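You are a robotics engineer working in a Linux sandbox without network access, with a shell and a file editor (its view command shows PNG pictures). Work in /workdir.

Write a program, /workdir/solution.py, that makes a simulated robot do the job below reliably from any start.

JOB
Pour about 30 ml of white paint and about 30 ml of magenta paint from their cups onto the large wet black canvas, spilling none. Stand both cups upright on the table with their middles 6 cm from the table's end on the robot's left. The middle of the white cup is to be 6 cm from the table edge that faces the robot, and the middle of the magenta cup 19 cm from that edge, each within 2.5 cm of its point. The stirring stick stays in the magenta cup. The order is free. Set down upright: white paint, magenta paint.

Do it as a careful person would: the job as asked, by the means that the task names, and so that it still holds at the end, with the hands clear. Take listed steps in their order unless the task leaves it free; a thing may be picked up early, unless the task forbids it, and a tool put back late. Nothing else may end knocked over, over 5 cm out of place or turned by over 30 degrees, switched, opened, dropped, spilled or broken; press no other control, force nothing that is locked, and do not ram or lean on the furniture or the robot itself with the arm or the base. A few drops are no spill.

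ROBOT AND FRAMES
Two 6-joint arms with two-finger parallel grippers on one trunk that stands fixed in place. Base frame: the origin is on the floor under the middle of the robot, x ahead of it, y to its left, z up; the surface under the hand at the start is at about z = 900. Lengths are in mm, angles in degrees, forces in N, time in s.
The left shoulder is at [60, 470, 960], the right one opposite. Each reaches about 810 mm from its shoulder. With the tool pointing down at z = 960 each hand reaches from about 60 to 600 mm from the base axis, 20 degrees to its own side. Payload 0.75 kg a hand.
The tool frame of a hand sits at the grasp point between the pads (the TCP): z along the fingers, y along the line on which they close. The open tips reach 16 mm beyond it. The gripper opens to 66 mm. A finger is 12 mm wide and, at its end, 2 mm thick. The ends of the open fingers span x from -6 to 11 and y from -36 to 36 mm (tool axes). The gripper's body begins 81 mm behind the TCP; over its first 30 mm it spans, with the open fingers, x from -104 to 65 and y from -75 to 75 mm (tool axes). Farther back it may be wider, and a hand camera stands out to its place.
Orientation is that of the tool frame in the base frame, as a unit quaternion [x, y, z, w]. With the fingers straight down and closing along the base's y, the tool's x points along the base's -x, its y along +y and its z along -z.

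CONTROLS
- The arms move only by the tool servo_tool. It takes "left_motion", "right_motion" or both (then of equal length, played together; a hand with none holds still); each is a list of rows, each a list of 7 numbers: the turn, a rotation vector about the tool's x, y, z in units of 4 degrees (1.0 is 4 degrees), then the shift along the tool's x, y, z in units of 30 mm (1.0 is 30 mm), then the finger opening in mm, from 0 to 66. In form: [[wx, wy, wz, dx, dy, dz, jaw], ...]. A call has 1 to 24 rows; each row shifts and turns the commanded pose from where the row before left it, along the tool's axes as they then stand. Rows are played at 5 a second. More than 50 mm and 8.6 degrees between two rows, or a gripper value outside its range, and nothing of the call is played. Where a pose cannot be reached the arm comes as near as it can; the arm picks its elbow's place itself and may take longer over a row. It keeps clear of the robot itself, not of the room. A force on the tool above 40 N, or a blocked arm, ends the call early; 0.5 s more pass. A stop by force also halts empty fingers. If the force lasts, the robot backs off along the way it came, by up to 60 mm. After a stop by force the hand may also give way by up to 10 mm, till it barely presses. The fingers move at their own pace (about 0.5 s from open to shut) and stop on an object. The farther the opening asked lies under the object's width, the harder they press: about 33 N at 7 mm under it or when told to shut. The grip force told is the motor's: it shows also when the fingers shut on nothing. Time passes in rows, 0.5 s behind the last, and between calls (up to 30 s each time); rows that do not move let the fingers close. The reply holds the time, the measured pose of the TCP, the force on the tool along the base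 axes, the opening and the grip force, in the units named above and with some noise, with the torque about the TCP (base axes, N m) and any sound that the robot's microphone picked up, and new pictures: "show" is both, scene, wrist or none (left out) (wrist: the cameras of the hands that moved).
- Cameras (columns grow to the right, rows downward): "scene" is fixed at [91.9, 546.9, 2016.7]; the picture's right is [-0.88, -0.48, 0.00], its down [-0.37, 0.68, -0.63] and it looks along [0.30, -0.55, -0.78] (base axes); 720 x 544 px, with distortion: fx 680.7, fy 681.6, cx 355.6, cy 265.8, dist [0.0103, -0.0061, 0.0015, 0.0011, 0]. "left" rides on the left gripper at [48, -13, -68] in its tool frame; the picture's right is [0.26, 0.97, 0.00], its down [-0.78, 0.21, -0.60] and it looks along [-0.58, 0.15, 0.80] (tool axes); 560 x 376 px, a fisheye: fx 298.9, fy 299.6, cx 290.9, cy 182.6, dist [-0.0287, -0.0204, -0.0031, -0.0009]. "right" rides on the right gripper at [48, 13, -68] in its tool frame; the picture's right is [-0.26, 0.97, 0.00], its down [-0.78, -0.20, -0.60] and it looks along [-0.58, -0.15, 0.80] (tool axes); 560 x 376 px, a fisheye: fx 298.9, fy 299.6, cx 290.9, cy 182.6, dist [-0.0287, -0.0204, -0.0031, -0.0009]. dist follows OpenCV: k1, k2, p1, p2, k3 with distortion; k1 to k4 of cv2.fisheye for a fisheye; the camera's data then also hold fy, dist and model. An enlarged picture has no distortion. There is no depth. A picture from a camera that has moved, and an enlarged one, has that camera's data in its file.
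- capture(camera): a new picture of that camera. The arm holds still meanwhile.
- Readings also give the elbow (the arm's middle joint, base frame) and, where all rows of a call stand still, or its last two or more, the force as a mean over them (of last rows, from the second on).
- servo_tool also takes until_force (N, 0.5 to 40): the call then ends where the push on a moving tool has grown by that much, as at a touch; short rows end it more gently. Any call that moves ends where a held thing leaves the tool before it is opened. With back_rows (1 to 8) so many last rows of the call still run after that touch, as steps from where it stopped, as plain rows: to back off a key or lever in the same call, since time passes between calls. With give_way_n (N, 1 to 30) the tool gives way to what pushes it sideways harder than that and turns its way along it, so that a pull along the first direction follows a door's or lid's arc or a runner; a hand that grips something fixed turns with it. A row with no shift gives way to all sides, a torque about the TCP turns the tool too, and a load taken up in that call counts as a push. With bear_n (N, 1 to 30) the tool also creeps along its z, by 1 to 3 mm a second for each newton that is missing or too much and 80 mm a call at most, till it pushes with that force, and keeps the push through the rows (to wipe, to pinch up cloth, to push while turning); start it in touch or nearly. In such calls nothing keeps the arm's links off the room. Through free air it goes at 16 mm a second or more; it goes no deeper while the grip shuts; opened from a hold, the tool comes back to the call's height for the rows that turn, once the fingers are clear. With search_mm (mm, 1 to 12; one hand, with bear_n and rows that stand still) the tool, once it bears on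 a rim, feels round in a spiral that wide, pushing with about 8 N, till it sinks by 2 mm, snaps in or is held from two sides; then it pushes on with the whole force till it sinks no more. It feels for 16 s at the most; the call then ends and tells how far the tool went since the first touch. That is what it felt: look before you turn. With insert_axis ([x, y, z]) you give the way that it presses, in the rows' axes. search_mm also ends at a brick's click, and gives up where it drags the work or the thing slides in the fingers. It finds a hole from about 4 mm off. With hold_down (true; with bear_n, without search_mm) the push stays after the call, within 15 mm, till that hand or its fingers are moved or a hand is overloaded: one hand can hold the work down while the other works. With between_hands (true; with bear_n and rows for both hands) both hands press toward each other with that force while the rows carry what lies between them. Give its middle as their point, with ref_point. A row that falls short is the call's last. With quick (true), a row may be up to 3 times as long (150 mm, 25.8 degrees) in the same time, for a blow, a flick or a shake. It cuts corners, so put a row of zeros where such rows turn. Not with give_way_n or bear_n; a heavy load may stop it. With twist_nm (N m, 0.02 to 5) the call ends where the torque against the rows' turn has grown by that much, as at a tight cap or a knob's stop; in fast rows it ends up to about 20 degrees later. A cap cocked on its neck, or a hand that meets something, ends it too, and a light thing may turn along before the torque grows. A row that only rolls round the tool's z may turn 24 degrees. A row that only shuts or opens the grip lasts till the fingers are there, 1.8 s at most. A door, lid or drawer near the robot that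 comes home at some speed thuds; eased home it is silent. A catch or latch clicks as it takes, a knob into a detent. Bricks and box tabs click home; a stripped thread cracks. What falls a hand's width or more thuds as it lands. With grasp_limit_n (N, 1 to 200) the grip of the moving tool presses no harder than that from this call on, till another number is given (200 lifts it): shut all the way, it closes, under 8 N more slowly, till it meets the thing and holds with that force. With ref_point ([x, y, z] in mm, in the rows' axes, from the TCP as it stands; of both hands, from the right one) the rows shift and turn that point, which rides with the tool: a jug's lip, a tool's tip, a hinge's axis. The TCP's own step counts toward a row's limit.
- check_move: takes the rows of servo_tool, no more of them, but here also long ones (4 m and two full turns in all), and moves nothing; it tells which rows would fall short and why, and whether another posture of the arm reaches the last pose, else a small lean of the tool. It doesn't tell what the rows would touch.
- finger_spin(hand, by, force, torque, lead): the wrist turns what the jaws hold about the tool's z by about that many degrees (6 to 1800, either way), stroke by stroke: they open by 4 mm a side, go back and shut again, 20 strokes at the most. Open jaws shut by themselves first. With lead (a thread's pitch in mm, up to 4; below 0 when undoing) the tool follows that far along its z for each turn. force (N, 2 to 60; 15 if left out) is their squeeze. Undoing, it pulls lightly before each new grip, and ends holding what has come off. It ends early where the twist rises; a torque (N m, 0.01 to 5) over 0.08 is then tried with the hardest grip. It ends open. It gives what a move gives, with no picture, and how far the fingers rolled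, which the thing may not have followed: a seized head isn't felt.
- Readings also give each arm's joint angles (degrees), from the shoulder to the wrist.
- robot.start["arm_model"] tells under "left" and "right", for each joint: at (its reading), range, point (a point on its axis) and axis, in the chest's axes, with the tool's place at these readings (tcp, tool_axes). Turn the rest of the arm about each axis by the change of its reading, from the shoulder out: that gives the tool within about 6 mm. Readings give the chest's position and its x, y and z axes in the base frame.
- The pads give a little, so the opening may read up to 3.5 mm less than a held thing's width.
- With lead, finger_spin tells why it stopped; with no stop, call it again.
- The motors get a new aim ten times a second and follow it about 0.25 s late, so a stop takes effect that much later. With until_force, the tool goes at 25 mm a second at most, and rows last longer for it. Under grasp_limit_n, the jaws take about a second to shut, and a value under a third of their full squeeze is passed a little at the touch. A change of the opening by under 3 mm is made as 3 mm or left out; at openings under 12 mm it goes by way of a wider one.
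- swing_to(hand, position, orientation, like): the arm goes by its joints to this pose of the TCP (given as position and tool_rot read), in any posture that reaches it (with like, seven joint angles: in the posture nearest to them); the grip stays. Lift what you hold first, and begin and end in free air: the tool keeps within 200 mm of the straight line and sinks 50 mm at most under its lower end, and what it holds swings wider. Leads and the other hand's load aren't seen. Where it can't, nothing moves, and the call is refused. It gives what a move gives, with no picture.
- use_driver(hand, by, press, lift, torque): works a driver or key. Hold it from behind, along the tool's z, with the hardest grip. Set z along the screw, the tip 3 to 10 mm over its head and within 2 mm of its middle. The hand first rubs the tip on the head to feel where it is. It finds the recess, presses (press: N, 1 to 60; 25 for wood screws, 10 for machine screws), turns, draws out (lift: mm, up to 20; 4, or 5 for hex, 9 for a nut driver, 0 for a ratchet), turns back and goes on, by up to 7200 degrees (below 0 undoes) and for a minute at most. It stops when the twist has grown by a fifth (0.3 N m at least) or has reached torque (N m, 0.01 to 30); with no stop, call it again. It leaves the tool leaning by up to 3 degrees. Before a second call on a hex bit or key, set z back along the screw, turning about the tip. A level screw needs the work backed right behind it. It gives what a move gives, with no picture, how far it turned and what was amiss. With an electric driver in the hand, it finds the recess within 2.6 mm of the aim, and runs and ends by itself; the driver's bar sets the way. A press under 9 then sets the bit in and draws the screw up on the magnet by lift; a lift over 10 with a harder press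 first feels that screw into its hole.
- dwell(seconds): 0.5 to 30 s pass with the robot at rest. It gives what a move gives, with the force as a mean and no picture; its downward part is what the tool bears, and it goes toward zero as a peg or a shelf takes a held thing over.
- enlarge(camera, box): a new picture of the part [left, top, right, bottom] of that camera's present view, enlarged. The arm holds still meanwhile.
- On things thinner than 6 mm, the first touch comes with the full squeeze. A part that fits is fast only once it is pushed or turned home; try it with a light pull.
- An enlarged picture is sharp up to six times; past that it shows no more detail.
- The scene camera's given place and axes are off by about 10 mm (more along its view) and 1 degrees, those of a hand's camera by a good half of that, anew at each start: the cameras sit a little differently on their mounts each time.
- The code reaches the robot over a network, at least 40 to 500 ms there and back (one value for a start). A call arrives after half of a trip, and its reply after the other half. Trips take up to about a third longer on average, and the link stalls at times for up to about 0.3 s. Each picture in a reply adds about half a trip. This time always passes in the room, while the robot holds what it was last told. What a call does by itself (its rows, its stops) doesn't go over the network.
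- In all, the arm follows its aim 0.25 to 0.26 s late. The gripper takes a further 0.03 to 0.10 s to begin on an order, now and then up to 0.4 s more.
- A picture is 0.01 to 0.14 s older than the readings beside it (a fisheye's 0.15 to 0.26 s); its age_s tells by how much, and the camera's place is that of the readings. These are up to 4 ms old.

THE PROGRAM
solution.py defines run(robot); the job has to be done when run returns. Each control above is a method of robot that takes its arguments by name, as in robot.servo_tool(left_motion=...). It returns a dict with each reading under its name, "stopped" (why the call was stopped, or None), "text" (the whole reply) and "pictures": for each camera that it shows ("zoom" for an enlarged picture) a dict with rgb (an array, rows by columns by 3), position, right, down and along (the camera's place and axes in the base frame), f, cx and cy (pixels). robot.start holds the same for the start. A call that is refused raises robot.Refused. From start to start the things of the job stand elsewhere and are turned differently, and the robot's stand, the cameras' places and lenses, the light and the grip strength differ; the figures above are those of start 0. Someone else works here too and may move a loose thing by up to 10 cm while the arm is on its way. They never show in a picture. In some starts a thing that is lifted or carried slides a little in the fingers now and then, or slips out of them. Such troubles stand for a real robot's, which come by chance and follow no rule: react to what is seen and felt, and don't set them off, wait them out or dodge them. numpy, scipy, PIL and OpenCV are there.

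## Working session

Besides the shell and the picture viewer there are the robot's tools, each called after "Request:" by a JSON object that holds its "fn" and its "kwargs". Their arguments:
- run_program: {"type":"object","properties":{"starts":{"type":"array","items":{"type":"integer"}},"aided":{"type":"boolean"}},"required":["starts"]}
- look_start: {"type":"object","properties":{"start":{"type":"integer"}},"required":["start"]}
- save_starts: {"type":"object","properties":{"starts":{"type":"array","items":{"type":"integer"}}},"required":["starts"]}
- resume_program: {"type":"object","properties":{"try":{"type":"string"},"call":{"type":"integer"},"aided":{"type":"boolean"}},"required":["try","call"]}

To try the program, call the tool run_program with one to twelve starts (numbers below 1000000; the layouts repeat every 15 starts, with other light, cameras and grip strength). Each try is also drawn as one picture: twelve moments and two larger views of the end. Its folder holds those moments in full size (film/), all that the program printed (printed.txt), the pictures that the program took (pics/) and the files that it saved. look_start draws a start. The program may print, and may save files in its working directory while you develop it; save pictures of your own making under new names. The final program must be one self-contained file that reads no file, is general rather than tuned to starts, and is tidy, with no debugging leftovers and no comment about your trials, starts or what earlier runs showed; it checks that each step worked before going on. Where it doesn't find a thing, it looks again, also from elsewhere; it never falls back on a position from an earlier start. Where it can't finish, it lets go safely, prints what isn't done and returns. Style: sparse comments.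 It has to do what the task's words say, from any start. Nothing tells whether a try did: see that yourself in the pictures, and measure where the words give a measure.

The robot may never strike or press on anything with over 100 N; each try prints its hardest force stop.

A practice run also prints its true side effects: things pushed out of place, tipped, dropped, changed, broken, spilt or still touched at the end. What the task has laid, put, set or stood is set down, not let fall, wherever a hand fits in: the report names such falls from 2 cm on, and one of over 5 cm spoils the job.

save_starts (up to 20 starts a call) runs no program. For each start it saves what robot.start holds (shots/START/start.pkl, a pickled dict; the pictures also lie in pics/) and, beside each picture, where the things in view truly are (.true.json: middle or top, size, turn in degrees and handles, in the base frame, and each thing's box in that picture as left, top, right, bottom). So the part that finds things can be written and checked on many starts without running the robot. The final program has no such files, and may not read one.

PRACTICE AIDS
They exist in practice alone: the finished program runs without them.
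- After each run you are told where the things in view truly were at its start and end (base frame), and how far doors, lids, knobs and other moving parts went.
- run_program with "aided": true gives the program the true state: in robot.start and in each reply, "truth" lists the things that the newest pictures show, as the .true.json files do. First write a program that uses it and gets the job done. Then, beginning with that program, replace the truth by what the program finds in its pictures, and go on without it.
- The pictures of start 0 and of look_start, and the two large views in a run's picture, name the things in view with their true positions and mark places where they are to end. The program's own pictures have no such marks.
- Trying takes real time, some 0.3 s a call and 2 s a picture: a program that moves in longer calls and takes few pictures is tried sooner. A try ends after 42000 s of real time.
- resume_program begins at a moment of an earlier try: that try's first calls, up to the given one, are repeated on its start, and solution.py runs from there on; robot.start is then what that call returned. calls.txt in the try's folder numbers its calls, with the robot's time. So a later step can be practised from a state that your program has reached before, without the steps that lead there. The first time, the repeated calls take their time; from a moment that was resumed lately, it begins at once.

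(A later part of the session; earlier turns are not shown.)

```bash
cd /workdir/dev && cat src/e_plan.py src/f_job.py src/z_debug.py
```

```text
# ---------------------------------------------------------------- room for the hand

# The open gripper as boxes in tool axes: fingers, rail, camera, bracket and wrist.
GRIPPER = np.concatenate([
    lattice(*(np.linspace(low, high, int((high - low) / 20) + 2) for low, high in box)) for box in (
        ((-6, 11), (-38, 38), (0, 16)), ((-15, 15), (-48, 48), (-22, -20)), ((-26, 20), (-60, 60), (-70, -45)),
        ((-20, 20), (-75, 75), (-98, -72)), ((41, 65), (-25, 0), (-93, -69)), ((-108, -20), (-22, 22), (-125, -96)),
        ((-42, 42), (-42, 42), (-240, -110)))])
GRASP_HEIGHT, GRASP_DEPTH = 46.0, 4.0


def holding(foot, heading, pitch, height=GRASP_HEIGHT):
    return Pose(foot + height * UP + GRASP_DEPTH * level_way(heading), facing(heading, pitch))


def backed(pose, back, up=0.0):
    return Pose(pose.position - back * pose.axes[:, 2] + up * UP, pose.axes)


def rolled(pose, degrees):
    """A pose turned to the right about its level heading."""
    return Pose(pose.position, turn(level_way(bearing(pose.axes[:, 2])), degrees) @ pose.axes)


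def capacity(shape, tilt):
    """The ml that a cup keeps at this tilt."""
    z = np.linspace(1.5, shape.height, 200)
    r = wall_radius(shape, z) - 0.5
    x = np.clip((r[-1] - (shape.height - z) / np.tan(np.radians(tilt))) / r, -1, 1)
    return np.mean(r * r * (np.arccos(x) - x * np.sqrt(1 - x * x))) * np.ptp(z) / 1000


class Bench:
    """What is known of the table, and where the left hand can work on it."""

    def __init__(self, hand, corner, canvas):
        self.hand, self.corner, self.canvas = hand, corner, canvas
        self.cups, self.puddles = {}, {}

    def goal(self, name):
        return self.corner + GOALS[name]

    def others(self, name):
        return {other: foot for other, foot in self.cups.items() if other != name}

    def room(self, poses, name):
        """The least gap between the gripper and all but the named cup."""
        points = np.concatenate([pose.position + GRIPPER @ pose.axes.T for pose in poses])
        x, y, z = (points - self.corner).T
        gaps = [(np.maximum(y, -x), z), (-self.canvas.margin(points), points[:, 2] - CANVAS_Z)]
        for other, foot in self.others(name).items():
            shape = SHAPES[other]
            gaps.append((apart(points, foot) - wall_radius(shape, z) - 1, z - shape.tall))
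        return min(np.hypot(np.maximum(aside, 0), np.maximum(above, 0)).min() for aside, above in gaps)

    def entry(self, pose):
        """Where the line of the fingers leaves the table's end behind."""
        inside = self.corner[1] - pose.position[1]
        return backed(pose, max(140.0, (inside + 50) / -pose.axes[1, 2]))

    def way_in(self, name, foot, pitches=(15, 20, 27, 35, 42)):
        """The best heading and pitch to take or leave a cup at this place, or None."""
        ways = []
        for heading, pitch in lattice(np.arange(-115, -39, 5), pitches):
            pose = holding(foot, heading, pitch)
            room = self.room([backed(pose, back) for back in range(0, 181, 20)]
                             + [backed(pose, 0, up) for up in range(30, 151, 30)], name)
            if room >= 7:
                ways.append((min(room, 20) - 0.15 * abs(heading + 72) - 0.8 * pitch, heading, pitch))
        for _, heading, pitch in sorted(ways, reverse=True):
            pose = holding(foot, heading, pitch)
            if self.hand.reaches([self.entry(pose), pose, backed(pose, 0, 190)]):
                return heading, pitch
        return None

    def place_for(self, name, pitch):
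        """The free place nearest to a cup's goal, and the heading to leave it with."""
        feet = self.goal(name) + lattice(np.arange(-10, 241, 10), np.arange(-30, 21, 10), [0])
        for foot in feet[np.argsort(apart(feet, self.goal(name)))]:
            if self.canvas.margin(foot) < -40 and all(apart(foot, cup) > 80 for cup in self.others(name).values()):
                way = self.way_in(name, foot, [pitch])
                if way:
                    return foot, way[0]
        return None

    def way_to_pour(self, name, spot, pitch):
        """The lowest upright pose from which the rolled cup's lip is over a spot, or None."""
        shape, radial = SHAPES[name], bearing(spot - self.hand.shoulder)
        lip = shape.rim * np.cos(np.radians(62)) + (shape.height - GRASP_HEIGHT) * np.sin(np.radians(62))
        for heading, z in lattice(radial - np.array([26, 20, 14]), [1060, 1080, 1100, 1120]):
            pose = holding(at_height(spot - lip * level_way(heading - 90), z), heading, pitch, 0)
            path = [rolled(pose, degrees) for degrees in (0, 25, 50, 78)]
            if self.room(path, name) > 22 and self.hand.reaches(path):
                return pose
        return None

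    def spot_for(self, name, pitch):
        """Where to pour: well inside the canvas, and leaving room for both puddles."""
        spots = self.hand.shoulder * [1, 1, 0] + lattice(np.arange(0, 800, 14), -np.arange(0, 800, 14), [CANVAS_Z])
        margins = self.canvas.margin(spots)
        near = (margins > 70) & (margins < 160) & (apart(spots, self.hand.shoulder) < 800)
        spots, margins = spots[near], np.minimum(margins[near], 135) - 0.03 * apart(spots[near], self.hand.shoulder)
        earlier = [puddle for other, puddle in self.puddles.items() if other != name]
        if earlier:
            merit = np.diag(margins + 0.4 * np.minimum(apart(spots, earlier[0]), 115))
        else:
            merit = np.minimum(margins[:, None], margins) + 0.4 * np.minimum(apart(spots[:, None], spots), 115)
        way = functools.lru_cache(None)(lambda i: self.way_to_pour(name, spots[i], pitch))
        for pair in zip(*np.unravel_index(np.argsort(-merit, axis=None), merit.shape)):
            if merit[pair] > 0 and all(way(i) for i in pair):
                i = min(pair, key=lambda i: spots[i, 0])
                return at_height(spots[i], self.canvas.height(spots[i])), way(i)
        raise Trouble("no part of the canvas is within reach")


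# ---------------------------------------------------------------- watching the paint

def face_canvas(view, wrist, canvas):
    """The right hand's view set true against the canvas's edges, or None."""
    outline = canvas.silhouette(view.eye)
    errors = lattice(spread(5, 5), spread(6, 3), spread(6, 3), [0], [0], [0])
    shifts, coarse = lattice(spread(48, 6), spread(48, 6), spread(15, 15)), view.blurred(3.0)
    shown = view.sample(view.usable, view.project(outline[0])) > 0
    part = tuple(half[shown][::2] for half in outline)
    scores = np.array([coarse.moved(turn(e[:3]), wrist).match(placed(part, np.eye(3), -shifts), -1, 0.15)
                       for e in errors])
    i, j = np.unravel_index(scores.argmax(), scores.shape)
    error = align(lambda e: [(view.moved(turn(e[:3]), wrist, e[3:]), outline, -1)], errors[i] + [0, 0, 0, *shifts[j]],
                  np.array([4, 4, 4, 20, 20, 8]), [10, 6, 4, 3])
    return error if view.moved(turn(error[:3]), wrist, error[3:]).match(part, -1, 0.06) > 0.3 else None


class Watch:
    """The right hand's camera on the spot where the paint is to land."""
    HALF, STEP = 110.0, 1.25

    def __init__(self, hand, name, spot):
        self.hand, self.name, self.spot = hand, name, spot
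        self.before = None

    def chart(self):
        view = View(self.hand.picture()).moved(turn(self.hand.error[:3]), wrist_of(self.hand.read), self.hand.error[3:])
        chart, places = view.from_above(view.rgb, self.spot, self.HALF, self.STEP)
        paint = chart.min(axis=2) if self.name == "white" else chart[..., 0] - chart[..., 1]
        return paint, places, np.percentile(view.rgb.max(axis=2), 98)

    def glare(self):
        paint, places, bright = self.chart()
        return np.mean(paint[apart(places, self.spot) < 50] > 0.25 * bright)

    def puddle(self):
        """Area and middle of the paint that has landed since the first call."""
        paint, places, bright = self.chart()
        if self.before is None:
            self.before = cv2.dilate(paint, np.ones((3, 3)))
        fresh = cv2.morphologyEx((paint - self.before > 0.25 * bright).astype(np.uint8), cv2.MORPH_OPEN, np.ones((3, 3)))
        count, labels = cv2.connectedComponents(fresh)
        blobs = [places[labels == k] for k in range(1, count)]
        blob = max((b for b in blobs if apart(b.mean(axis=0), self.spot) < 60), key=len, default=None)
        return (0.0, self.spot) if blob is None else (len(blob) * self.STEP ** 2, blob.mean(axis=0))


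# ---------------------------------------------------------------- the job

# Where the left hand looks from: offset from the table's corner, heading and pitch.
LOOKOUTS = [((100, 220, 260), -80, 22), ((250, 250, 170), -80, 18), ((150, 250, 190), -90, 15),
            ((220, 170, 270), -85, 28), ((130, 110, 290), -80, 32)]
CARRY_Z, GRIP_N = 1140.0, 4.0
# Thick paint runs only once the cup is this many degrees past the brim.
RUN_LAG = 3.0
Grasp = namedtuple("Grasp", "pitch height upward width")


class Job:
    def __init__(self, robot):
        self.robot = robot
        self.left, self.right = Hand(robot, "left"), Hand(robot, "right")
        self.bench, self.grasp = None, None
        self.poured = dict.fromkeys(GOALS, 0.0)

    def scene(self):
        return read_scene(self.robot.capture(camera="scene")["pictures"]["scene"])

    def begin(self):
        found = read_scene(self.robot.start["pictures"]["scene"])
        for hand, side in ((self.left, 1), (self.right, -1)):
            hand.move(Pose(np.array([400.0, 420.0 * side, 1170.0]), facing(-80 * side, 75)), mm=40, degrees=8)
            found = found or self.scene()
        if not found:
            raise Trouble("the table and the canvas were not found")
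        self.bench = Bench(self.left, *found)

    def survey(self):
        """Finds the table's corner and the cups, from further places where need be."""
        left, bench = self.left, self.bench
        bench.cups = {}
        for offset, heading, pitch in LOOKOUTS:
            left.settle(Pose(bench.corner + offset, facing(heading, pitch)), 25, mm=40, degrees=8)
            sight = left.look()
            error = find_table_end(sight, bench.corner)
            if error is None:
                continue
            left.error, cups, shows = fit_cups(sight, error, bench.corner, spot_cups(sight(error), bench.corner))
            bench.cups.update({name: foot for name, foot in cups.items() if shows[name] > 0.33})
            if all(name in bench.cups for name in GOALS):
                return
        if not any(name in bench.cups for name in GOALS):
            raise Trouble("no upright cup was found")

    def look_closely(self, name):
        bench = self.bench
        near = {other: foot for other, foot in bench.cups.items() if other in GOALS and apart(foot, bench.cups[name]) < 170}
        error, cups, shows = fit_cups(self.left.look(), self.left.error, bench.corner, near)
        if shows[name] < 0.3:
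            raise Trouble(f"the {name} cup is not where it was")
        self.left.error, bench.cups[name] = error, cups[name]

    def pick(self, name, heading, pitch):
        left, cups = self.left, self.bench.cups

        def grasp():
            return holding(cups[name], heading, pitch)

        left.move(backed(self.bench.entry(grasp()), 20, 30))
        left.settle(backed(grasp(), 135, 25), 12)
        self.look_closely(name)
        left.nudge(backed(grasp(), 70), mm=20, rest=2)
        self.look_closely(name)
        for back in (45, 28, 0):
            left.nudge(backed(grasp(), back), mm=10, rest=1)
        left.grip(0, grasp_limit_n=GRIP_N)
        height = left.pose.position[2] - TABLE_Z
        if abs(left.width + 2 - 2 * wall_radius(SHAPES[name], height)) > 7:
            raise Trouble(f"the fingers missed the {name} cup")
        self.grasp = Grasp(pitch, height, left.pose.axes.T @ UP, left.width)
        left.steer(backed(left.aim, 0, 100), mm=12)
        left.settle(Pose(at_height(grasp().position, CARRY_Z + 15), grasp().axes), 25, mm=20)
        self.check_grip(name)

    def check_grip(self, name):
        if self.left.width < self.grasp.width - 12:
            self.grasp = None
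            raise Trouble(f"the {name} cup has left the fingers")

    def post_watch(self, name, spot):
        """Sets the right hand where its camera sees the spot free of glare."""
        right, views = self.right, []

        def go(heading, pitch, back, z):
            right.settle(Pose(at_height(spot - back * level_way(heading), z), facing(heading, pitch)), 15)

        watch = Watch(right, name, spot)
        for post in ((85, 28, 150, 1085), (62, 28, 150, 1085), (85, 36, 140, 1125), (100, 24, 175, 1085)):
            go(*post)
            error = face_canvas(View(right.picture()), wrist_of(right.read), self.bench.canvas)
            if error is not None:
                right.error = error
                go(*post)
            views.append((watch.glare() + 0.005 * (error is None), post))
            if views[-1][0] < 0.002:
                return watch
        go(*min(views)[1])
        return watch

    def pour(self, name):
        left, bench, shape = self.left, self.bench, SHAPES[name]
        found = self.scene()
        if found:
            found[1].middle += bench.corner - found[0]
            if apart(found[1].middle, bench.canvas.middle) > 30:
                bench.canvas = found[1]
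        spot, pose = bench.spot_for(name, self.grasp.pitch)
        watch = self.post_watch(name, spot)
        left.move(Pose(at_height(pose.position, CARRY_Z + 30), pose.axes), mm=20, degrees=3)
        left.move(rolled(backed(pose, 0, 15), 20), mm=15, degrees=3)
        left.settle(rolled(pose, 40), 10, mm=15, degrees=3)

        def tilt():
            return np.degrees(np.arccos(left.pose.axes[2] @ self.grasp.upward))

        try:
            left.steer(rolled(left.aim, 46 - tilt()), degrees=2, rest=4)
            watch.puddle()
            dry, step = tilt(), 1.0
            for _ in range(50):
                left.steer(rolled(left.aim, step), rest=8)
                self.check_grip(name)
                area, middle = watch.puddle()
                if area < 40:
                    dry = tilt()
                    continue
                bench.puddles[name] = middle
                self.poured[name] = capacity(shape, dry + 0.5 - RUN_LAG) - capacity(shape, tilt() - RUN_LAG)
                if self.poured[name] > AMOUNT_ML - 2:
                    break
            left.steer(left.aim, rest=20)
            watch.puddle()
        finally:
            left.move(rolled(pose, 35), degrees=4, rest=10)
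            left.move(rolled(backed(pose, 0, 50), 0), degrees=3, rest=10)
            watch.puddle()
            left.settle(Pose(at_height(pose.position, CARRY_Z + 15), pose.axes), 25, mm=20)

    def put(self, name):
        left, bench = self.left, self.bench
        place = bench.place_for(name, self.grasp.pitch)
        if place is None:
            raise Trouble(f"there is no room for the {name} cup")
        pose = holding(*place, self.grasp.pitch, self.grasp.height)
        left.move(Pose(at_height(pose.position, CARRY_Z + 30), pose.axes), mm=20, degrees=3)
        left.move(backed(pose, 0, 60), mm=15, rest=1)
        self.check_grip(name)
        for up in (30, 10, -2, -2, -2):
            if left.pose.position[2] > pose.position[2] + max(up, 0):
                left.nudge(backed(pose, 0, up), mm=6, rest=1)
        bench.cups[name] = place[0]
        self.let_go()

    def let_go(self):
        left = self.left
        left.grip(OPEN)
        self.grasp = None
        left.steer(backed(left.aim, 50), mm=10)
        left.move(backed(self.bench.entry(left.pose), 0, 30), mm=25)

    def unfinished(self, within):
        notes = {}
        for name in GOALS:
            foot = self.bench.cups.get(name) if self.bench else None
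            if self.poured[name] == 0:
                notes[name] = f"the {name} paint is not poured"
            elif foot is None or apart(foot, self.bench.goal(name)) > within:
                notes[name] = f"the {name} cup does not stand at its place"
        return notes

    def serve(self):
        """Takes up one cup that needs it. False if none does."""
        self.survey()
        for name in self.unfinished(15):
            way = name in self.bench.cups and self.bench.way_in(name, self.bench.cups[name])
            if way:
                self.pick(name, *way)
                try:
                    if self.poured[name] == 0 and way[1] < 25:
                        self.pour(name)
                finally:
                    if self.grasp:
                        self.put(name)
                return True
        return False


def run(robot):
    job = Job(robot)
    job.begin()
    for _ in range(8):
        try:
            if not job.serve():
                break
        except Trouble as trouble:
            print(trouble)
            job.let_go()
    job.right.move(Pose(np.array([400.0, -420.0, 1190.0]), facing(80, 50)))
    for note in job.unfinished(25).values():
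        print("Not done:", note)


# ======== development only
import pickle, time
np.set_printoptions(precision=1, suppress=True, linewidth=200)
LOG = []
LEVELS = True
def _log(kind, **kw): LOG.append(dict(kind=kind, **kw))
def _wrap(cls, name, after=None, before=None):
    f = getattr(cls, name)
    def g(self, *a, **k):
        if before: before(self, *a, **k)
        r = f(self, *a, **k)
        if after: after(self, r, *a, **k)
        return r
    setattr(cls, name, g)
def _take(self, r, reply): self.reply = reply
_wrap(Hand, 'take', _take)
def _steer(self, r, *a, **k): _log('steer', side=self.side, t=self.reply['clock'], read=tuple(self.read), aim=tuple(self.aim), true=tuple(self.pose), w=self.width, q=self.joints, F=self.reply[self.side + '_force'], g=self.reply[self.side + '_grasp_force'])
_wrap(Hand, 'steer', _steer)
def _pic(self, r): _log('pic', side=self.side, pic=r, read=tuple(self.read), error=self.error.copy(), t=self.reply['clock'])
_wrap(Hand, 'picture', _pic)
_fit = fit_cups
def fit_cups(sight, error, corner, cups):
    r = _fit(sight, error, corner, cups); _log('fit', error0=error, corner=corner, cups0=dict(cups), error=r[0], cups=r[1], shows=r[2])
    return r
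_face = face_canvas
def face_canvas(view, wrist, canvas):
    r = _face(view, wrist, canvas); _log('face', error=r, canvas=(canvas.middle, canvas.axes)); return r
def _puddle(self, r):
    J = JOB[0]; th = np.degrees(np.arccos(J.left.pose.axes[2] @ J.grasp.upward))
    _log('puddle', name=self.name, spot=self.spot, area=r[0], middle=r[1], tilt=th, t=J.left.reply['clock'], w=J.left.width)
_wrap(Watch, 'puddle', _puddle)
def _level(job, name, foot, heading, tag):
    left = job.left
    left.settle(Pose(foot - 140 * level_way(heading) + 60 * UP, facing(heading, 0)), 10)
    v = left.look()(left.error); u = v.project(foot + 48 * UP); h = 115
    z = job.robot.enlarge(camera='left', box=[int(u[0] - h), int(max(0, u[1] - h)), int(u[0] + h), int(max(0, u[1] - h) + 2 * h)])['pictures']['zoom']
    _log('level', name=name, tag=tag, zoom=z, foot=foot, eye=v.eye, axes=v.axes)
def _before_pick(self, name, heading, pitch):
    print('pick', name, heading, pitch)
    if LEVELS and self.poured[name] == 0: _level(self, name, self.bench.cups[name], -75, 0)
def _after_pick(self, r, name, *a): _log('held', name=name, grasp=tuple(self.grasp))
_wrap(Job, 'pick', _after_pick, _before_pick)
def _after_put(self, r, name):
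    if LEVELS: _level(self, name, self.bench.cups[name], -75, 1)
_wrap(Job, 'put', _after_put)
def _after_pour(self, r, name): print('poured', name, f'{self.poured[name]:.1f}')
_wrap(Job, 'pour', _after_pour)
def _before_let_go(self): _log('letgo', z=self.left.pose.position[2] - 900, w=self.left.width)
def _spot(self, r, name, pitch): _log('spot', name=name, spot=r[0], pose=tuple(r[1]), canvas=(self.canvas.middle.copy(), self.canvas.axes), corner=self.corner)
_wrap(Bench, 'spot_for', _spot)
_wrap(Job, 'let_go', None, _before_let_go)
JOB = []
_wrap(Job, '__init__', lambda self, r, robot: JOB.append(self))
_run = run
def run(robot):
    try: _run(robot)
    finally:
        _log('end', scene=robot.capture(camera='scene')['pictures']['scene'], t=JOB[0].left.reply['clock'])
        pickle.dump(LOG, open('log.pkl', 'wb'))
```

```bash
cd /workdir/dev && for f in fake.py tr.py lev.py rp.py gt.py t_survey.py t_plan.py ds.py; do echo "#### $f"; cat $f; done; ls; ls ../runs
```

```text
#### fake.py
import sys,time;from ds import *
np.set_printoptions(precision=1,suppress=True,linewidth=200)
def src(*n):return ''.join(open(f'/workdir/dev/src/{x}.py').read() for x in n)
class Fake:
    def __init__(s,n):s.start=pickle.load(open(f'/workdir/shots/{n}/start.pkl','rb'));s.pic=s.start['pictures']['left']
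    def capture(s,camera):return {'pictures':{camera:s.pic}}
def put(h,e):
    from collections import namedtuple
    h.read=type(h.read)(e['p'],e['R']);h.robot.pic=e['pic']
def drawo(v,o,im,col=(0,255,0)):
    for u in v.project(o[0]).reshape(-1,2): cv2.circle(im,(int(u[0]*16),int(u[1]*16)),14,col,-1,cv2.LINE_AA,4)
#### tr.py
from fake import *
from scipy.spatial.transform import Rotation as Ro
L=pickle.load(open(glob.glob(f'/workdir/runs/{sys.argv[1]}/log.pkl')[0],'rb'));t0,t1=map(float,sys.argv[2:4]);on=False;side=sys.argv[4] if len(sys.argv)>4 else 'left'
np.set_printoptions(precision=0)
for e in L:
    if 't' in e:on=t0<=e['t']<=t1
    if not on:continue
    if e['kind']=='steer' and e['side']==side:
        print(f"{e['t']:.0f} true{e['true'][0]} lag{e['read'][0]-e['aim'][0]} rot{np.degrees(Ro.from_matrix(e['read'][1]@e['aim'][1].T).as_rotvec())} q{np.delete(e['q'],2)} F{np.array(e['F'])} w{e['w']} g{e['g']}")
    elif e['kind']=='puddle':print(f"   tilt {e['tilt']:.1f} area {e['area']:.0f}")
    elif e['kind']=='fit':
        with np.printoptions(precision=1):print('   fit',e['error'],' '.join(f"{n[0]}{(f-e['corner'])[:2]}{e['shows'][n]:.2f}" for n,f in e['cups'].items()))
    elif e['kind']=='held':print('   held',e['grasp'][:2])
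#### lev.py
import os
from fake import *
exec(src('a_core','b_scene','c_hand','d_cups','e_plan'))
def vol(shape,l):
    z=np.linspace(1.5,l,100);return np.mean(np.pi*(wall_radius(shape,z)-.5)**2)*np.ptp(z)/1000
def fitzoom(e):
    sh=SHAPES[e['name']];v=View(e['zoom']);foot=e['foot'];C=foot+48*UP
    v0=v;v=v.moved(shift=e['eye']-v.eye)
    if 'left_axes' in e:pass
    d=C-v.eye;d/=np.linalg.norm(d);s=np.cross(UP,d);s/=np.linalg.norm(s);u=np.cross(d,s)
    g=lattice(spread(36,2),spread(16,8),spread(36,2))@np.array([s,d,u]);o=cup_outline(v.eye,foot,sh)
    sc=v.blurred(2.5).match(placed(o,np.eye(3),-g));ps=[]
    def model(p):
        w=v.moved(turn(p[:3]),C,p[3:]);return [(w,cup_outline(w.eye,foot,sh),0)]
    for i in np.argsort(-sc)[:4]:ps.append(align(model,[0,0,0,*g[i]],np.array([3,3,3,20,20,20]),[14,10,6,4,3]))
    q=lambda p:model(p)[0][0].match(model(p)[0][1]);p=max(ps,key=q)
    return model(p)[0][0],q(p)
def unwrap(v,foot,sh):
    a=bearing(v.eye-foot)+np.linspace(-65,65,150);z=np.arange(80,0,-.2)
    P=np.array([arc(foot+zz*UP,wall_radius(sh,zz)-.3,a)[0] for zz in z]);return v.sample(v.rgb,v.project(P)),z
def levels(run,ims):
    L=pickle.load(open(f'/workdir/runs/{run}/log.pkl','rb'));out={}
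    for e in L:
        if e['kind']!='level':continue
        v,q=fitzoom(e);im,z=unwrap(v,e['foot'],SHAPES[e['name']])
        g=cv2.GaussianBlur(np.log(im+8),(0,0),2);dz=np.median(np.gradient(g[...,1],axis=0),axis=1)*100
        sel=(z>16)&(z<62);lv=z[sel][np.argmax(np.abs(dz[sel]))];out[e['name'],e['tag']]=lv
        im=np.clip(128+(g-cv2.GaussianBlur(g,(0,0),25))*600,0,255).astype(np.uint8).copy()
        for zz in range(10,80,10):cv2.putText(im,str(zz),(0,int((80-zz)*5)+4),0,.35,(0,0,0))
        cv2.putText(im,f"{run[4:]} {e['name'][0]}{e['tag']} {lv:.1f}",(0,12),0,.4,(0,0,255))
        y=int((80-lv)*5);cv2.line(im,(135,y),(150,y),(0,255,0),1);ims.append(im)
    return L,out
if __name__=='__main__':
    ims=[]
    for run in sorted(os.path.basename(p) for a in sys.argv[1:] for p in glob.glob(f'/workdir/runs/{a}*')):
        L,o=levels(run,ims)
        for n in GOALS:
            if (n,0) in o and (n,1) in o:
                sh=SHAPES[n];a,b=vol(sh,o[n,0]),vol(sh,o[n,1]);ta,tb=[brentq(lambda t:capacity(sh,t)-x,20,89) for x in(a,b)]
                P=[e for e in L if e['kind']=='puddle' and e['name']==n];wet=[e for e in P if e['area']>=40]
                if wet:print(run,n[0],f"lev {o[n,0]:.1f}->{o[n,1]:.1f} = {a-b:.1f} ml; static {ta:.1f}->{tb:.1f}; first wet {wet[0]['tilt']:.1f} ({wet[0]['area']:.0f}) max {max(e['tilt'] for e in P):.1f} area {P[-1]['area']:.0f}")
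    grid(ims,12)
#### rp.py
import os
from fake import *
exec(src('a_core','b_scene','c_hand','d_cups','e_plan','f_job'))
def corner_of(n):
    tb=truth(n%15)['island top']['centre'];return np.array([tb[0]-591,tb[1]+729,900.])
def looks(run):
    "yields (index, sight, read, fit entry, picture entry) for each fitted left look"
    n=int(run.split('start')[1]);L=pickle.load(open(f'/workdir/runs/{run}/log.pkl','rb'));r=Fake(n%15);h=Hand(r,'left');out=[]
    for i,e in enumerate(L):
        if e['kind']=='pic' and e['side']=='left':
            h.read=Pose(*e['read']);r.pic=e['pic'];sight=h.look()
            if L[i+1]['kind']=='fit':out.append((i,sight,h.read,L[i+1],e))
    return L,out
def overlay(v,c,cups,text=''):
    im=np.clip(v.colour*200,0,255).astype(np.uint8)
    for n,f in cups.items():drawo(v,cup_outline(v.eye,f,SHAPES[n]),im,{'white':(0,255,0),'magenta':(0,255,255),'other':(0,0,255)}[n])
    for o in table_edges(v.eye,c):drawo(v,placed(o,np.eye(3),c),im)
    cv2.putText(im,text,(5,290),0,.5,(255,255,0));return im[:300]
if __name__=='__main__':
    ims=[]
    for run,sel in (('013_start4',[0,1]),('013_start5',[3,4,5,6,7,8,9])):
        L,o=looks(run)
        for k in sel:
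            i,sight,read,f,e=o[k];ims.append(overlay(sight(f['error']),f['corner'],f['cups'],f"{run} t{e['t']:.0f} "+' '.join(f"{n[0]}{q:.2f}" for n,q in f['shows'].items())))
    grid(ims,3)
    T=truth(0)
    for n in T:
        if 'cup' in n:print(n,T[n]['size'],T[n]['centre'])
#### gt.py
from rp import *
# true cup places (x,y): start, after white put, after magenta put
END={'012_start0':((348,179),(470,181)),'013_start1':((346,124),None),'013_start2':((350,177),None),'013_start3':((353,120),None),'013_start4':(None,None),'013_start5':((388,232),None),'013_start7':((350,177),(478,177))}
def dataset():
    out=[]
    for run,(w1,m1) in END.items():
        n=int(run.split('start')[1]);L,o=looks(run);T=truth(n%15);c0=corner_of(n)
        for i,sight,read,f,e in o:
            held=[x['name'] for x in L[:i] if x['kind']=='puddle']
            if run=='013_start5' and e['t']>213:continue
            if run=='013_start4' and e['t']>40:continue
            w=w1 if 'white' in held else T['white paint cup']['centre'];m=m1 if 'magenta' in held else T['magenta paint cup']['centre']
            if m is None:continue
            d=f['corner']-c0
            cups={'white':at_height(w,900)+d,'magenta':at_height(m,900)+d,'other':f['corner']+[443,-72,0]}
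            out.append(dict(run=run,t=e['t'],sight=sight,read=read,f=f,cups=cups,c=f['corner'],d=d,survey=read.position[2]>1060))
    return out
def gmodel(x,e,S=SHAPES,names=GOALS):
    v=x['sight'](e)
    return [(v,cup_outline(v.eye,x['cups'][n],S[n]),0) for n in names]+[(v,placed(o,np.eye(3),x['c']),1) for o in table_edges(v.eye,x['c'])]
def gq(x,e):return sum(v.match(o,s,.03,.7) for v,o,s in gmodel(x,e))
if __name__=='__main__':
    X=dataset();rng=np.random.default_rng(0);G={};ims=[]
    for x in X:
        e0=x['f']['error'];c=[]
        for k in range(14):
            e=e0+np.r_[rng.normal(size=3)*2*(k>0),0,0,0];sh=lattice(spread(30,4),spread(30,4),spread(24,4));v=x['sight'](e).blurred(3)
            sc=sum(v.match(placed(tuple(a[::2] for a in o),np.eye(3),-sh),s,.06) for _,o,s in gmodel(x,e));c.append((sc.max(),e+np.r_[0,0,0,sh[sc.argmax()]]))
        c.sort(key=lambda a:-a[0]);e=max((align(lambda p:gmodel(x,p),e,np.array([6,6,6,30,30,30.]),[12,8,5,3,3]) for _,e in c[:4]),key=lambda e:gq(x,e))
        G[x['run'],x['t']]=e;print(x['run'],round(x['t']),'S' if x['survey'] else 'c',e-np.r_[0,0,0,x['d']],f'q {gq(x,e):.2f}','| was',e0-np.r_[0,0,0,x['d']],flush=True)
        ims.append(overlay(x['sight'](e),x['c'],x['cups'],f"{x['run']} {x['t']:.0f}"))
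    pickle.dump(G,open('gt.pkl','wb'));grid(ims[:42],6,w=330)
#### t_survey.py
from fake import *
exec(src('a_core','b_scene','c_hand','d_cups'))
HE=pickle.load(open('he1.pkl','rb'));ims=[]
NM={'white':'white paint cup','magenta':'magenta paint cup'}
for s in S:
    r=Fake(s);h=Hand(r,'left');D=data(s);T=truth(s);tb=T['island top']['centre'];c0=np.array([tb[0]-591,tb[1]+729,900])
    c,cv=read_scene(r.start['pictures']['scene'])
    t=time.time();put(h,D['s2']);sight=h.look();e=find_table_end(sight,c);t1=time.time()-t
    if e is None:print(s,'no table');continue
    cups=spot_cups(sight(e),c);t2=time.time()-t
    e2,cups2,q=fit_cups(sight,e,c,cups);t3=time.time()-t
    def rep(e,cups,k):
        P=bent(h.read,e);return f"rot {turn_vector(P.axes@HE[s,k][4].T)} tcp {P.position-c-(HE[s,k][3]-c0)} "+' '.join(f"{n[0]}{(cups[n]-c-(np.array(T[NM[n]]['centre'])-c0))[:2]}" if n in cups else f'NO {n}' for n in NM)
    print(s,rep(e,cups,'s2'),'|',rep(e2,cups2,'s2'),{k[0]:round(float(v),2) for k,v in q.items()},f'{t1:.1f} {t2:.1f} {t3:.1f}')
    v=sight(e2);im=np.clip(v.colour*200,0,255).astype(np.uint8)
    for n,f in cups2.items():drawo(v,cup_outline(v.eye,f,SHAPES[n]),im,{'white':(0,255,0),'magenta':(0,255,255),'other':(0,0,255)}[n])
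    for o in table_edges(v.eye,c):drawo(v,placed(o,np.eye(3),c),im)
    ims.append(im[:260,:500])
grid(ims,4)
#### t_plan.py
from fake import *
exec(src('a_core','b_scene','c_hand','d_cups','e_plan'))
print(len(GRIPPER))
for s in range(15):
    r=Fake(s);h=Hand(r,'left');T=truth(s);tb=T['island top']['centre'];c0=np.array([tb[0]-591,tb[1]+729,900]);tc=T['large wet canvas']
    h.joints=h.joints_for(Pose(c0+[100,220,260],facing(-80,22)),h.joints)
    b=Bench(h,c0,Canvas(*tc['centre'][:2],tc['yaw']));b.cups={n:at_height(T[n+' paint cup']['centre'],900) for n in GOALS};b.cups['other']=c0+[430,-72,0]
    out=[];t=time.time()
    for n in GOALS:
        w=b.way_in(n,b.cups[n]);spot,P=b.spot_for(n,w[1]);b.puddles[n]=spot;foot,hd=b.place_for(n,w[1])
        out.append(f"{n[0]} {np.array(w)} spot {spot[:2]} m{b.canvas.margin(spot):.0f} r{apart(spot,h.shoulder):.0f} h{bearing(P.axes[:,2])-bearing(spot-h.shoulder):.0f} z{P.position[2]:.0f} put {apart(foot,b.goal(n)):.0f} {hd:.0f}");b.cups[n]=foot
    print(s,*out,f'sep {apart(*b.puddles.values()):.0f} {time.time()-t:.1f}s')
#### ds.py
from ov2 import *
import glob
S=[1,2,3,4,5,7,8,9,10,11,12,14]
def data(s): return pickle.load(open(f'/workdir/runs/005_start{s}/data.pkl','rb'))
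def grid(ims,cols,f='/tmp/a.png',w=None):
    if w: ims=[cv2.resize(i,(w,int(i.shape[0]*w/i.shape[1])),interpolation=cv2.INTER_AREA) for i in ims]
    H=max(i.shape[0] for i in ims);W=max(i.shape[1] for i in ims)
    M=np.zeros((H*((len(ims)+cols-1)//cols),W*cols,3),np.uint8)
    for k,i in enumerate(ims):
        if i.ndim==2:i=np.dstack([i]*3)
        M[k//cols*H:k//cols*H+i.shape[0],k%cols*W:k%cols*W+i.shape[1]]=i
    cv2.imwrite(f,M[:,:,::-1])
an9.py
cal1.py
cal2.py
cal3.py
cal4.py
ds.py
fake.py
fin.pkl
fin0.py
fin1.py
fin2.py
gt.pkl
gt.py
he1.pkl
he1.py
kin.py
lev.py
lib0.py
meas1.py
mk.sh
mont.py
ov.py
ov2.py
p1.py
p2.py
p3.py
p4.py
p5.py
p6.py
p7.py
p8.py
reach.py
rp.py
src
t2.py
t_mount.py
t_plan.py
t_scene.py
t_survey.py
tr.py
v_core.py
002_start0
003_start0
004_start0
005_start1
005_start10
005_start11
005_start12
005_start14
005_start2
005_start3
005_start4
005_start5
005_start7
005_start8
005_start9
006_start0
007_start0
008_start0
009_start1
009_start10
009_start2
009_start4
009_start7
009_start9
010_start0
011_start0
012_start0
013_start1
013_start2
013_start3
013_start4
013_start5
013_start7
```

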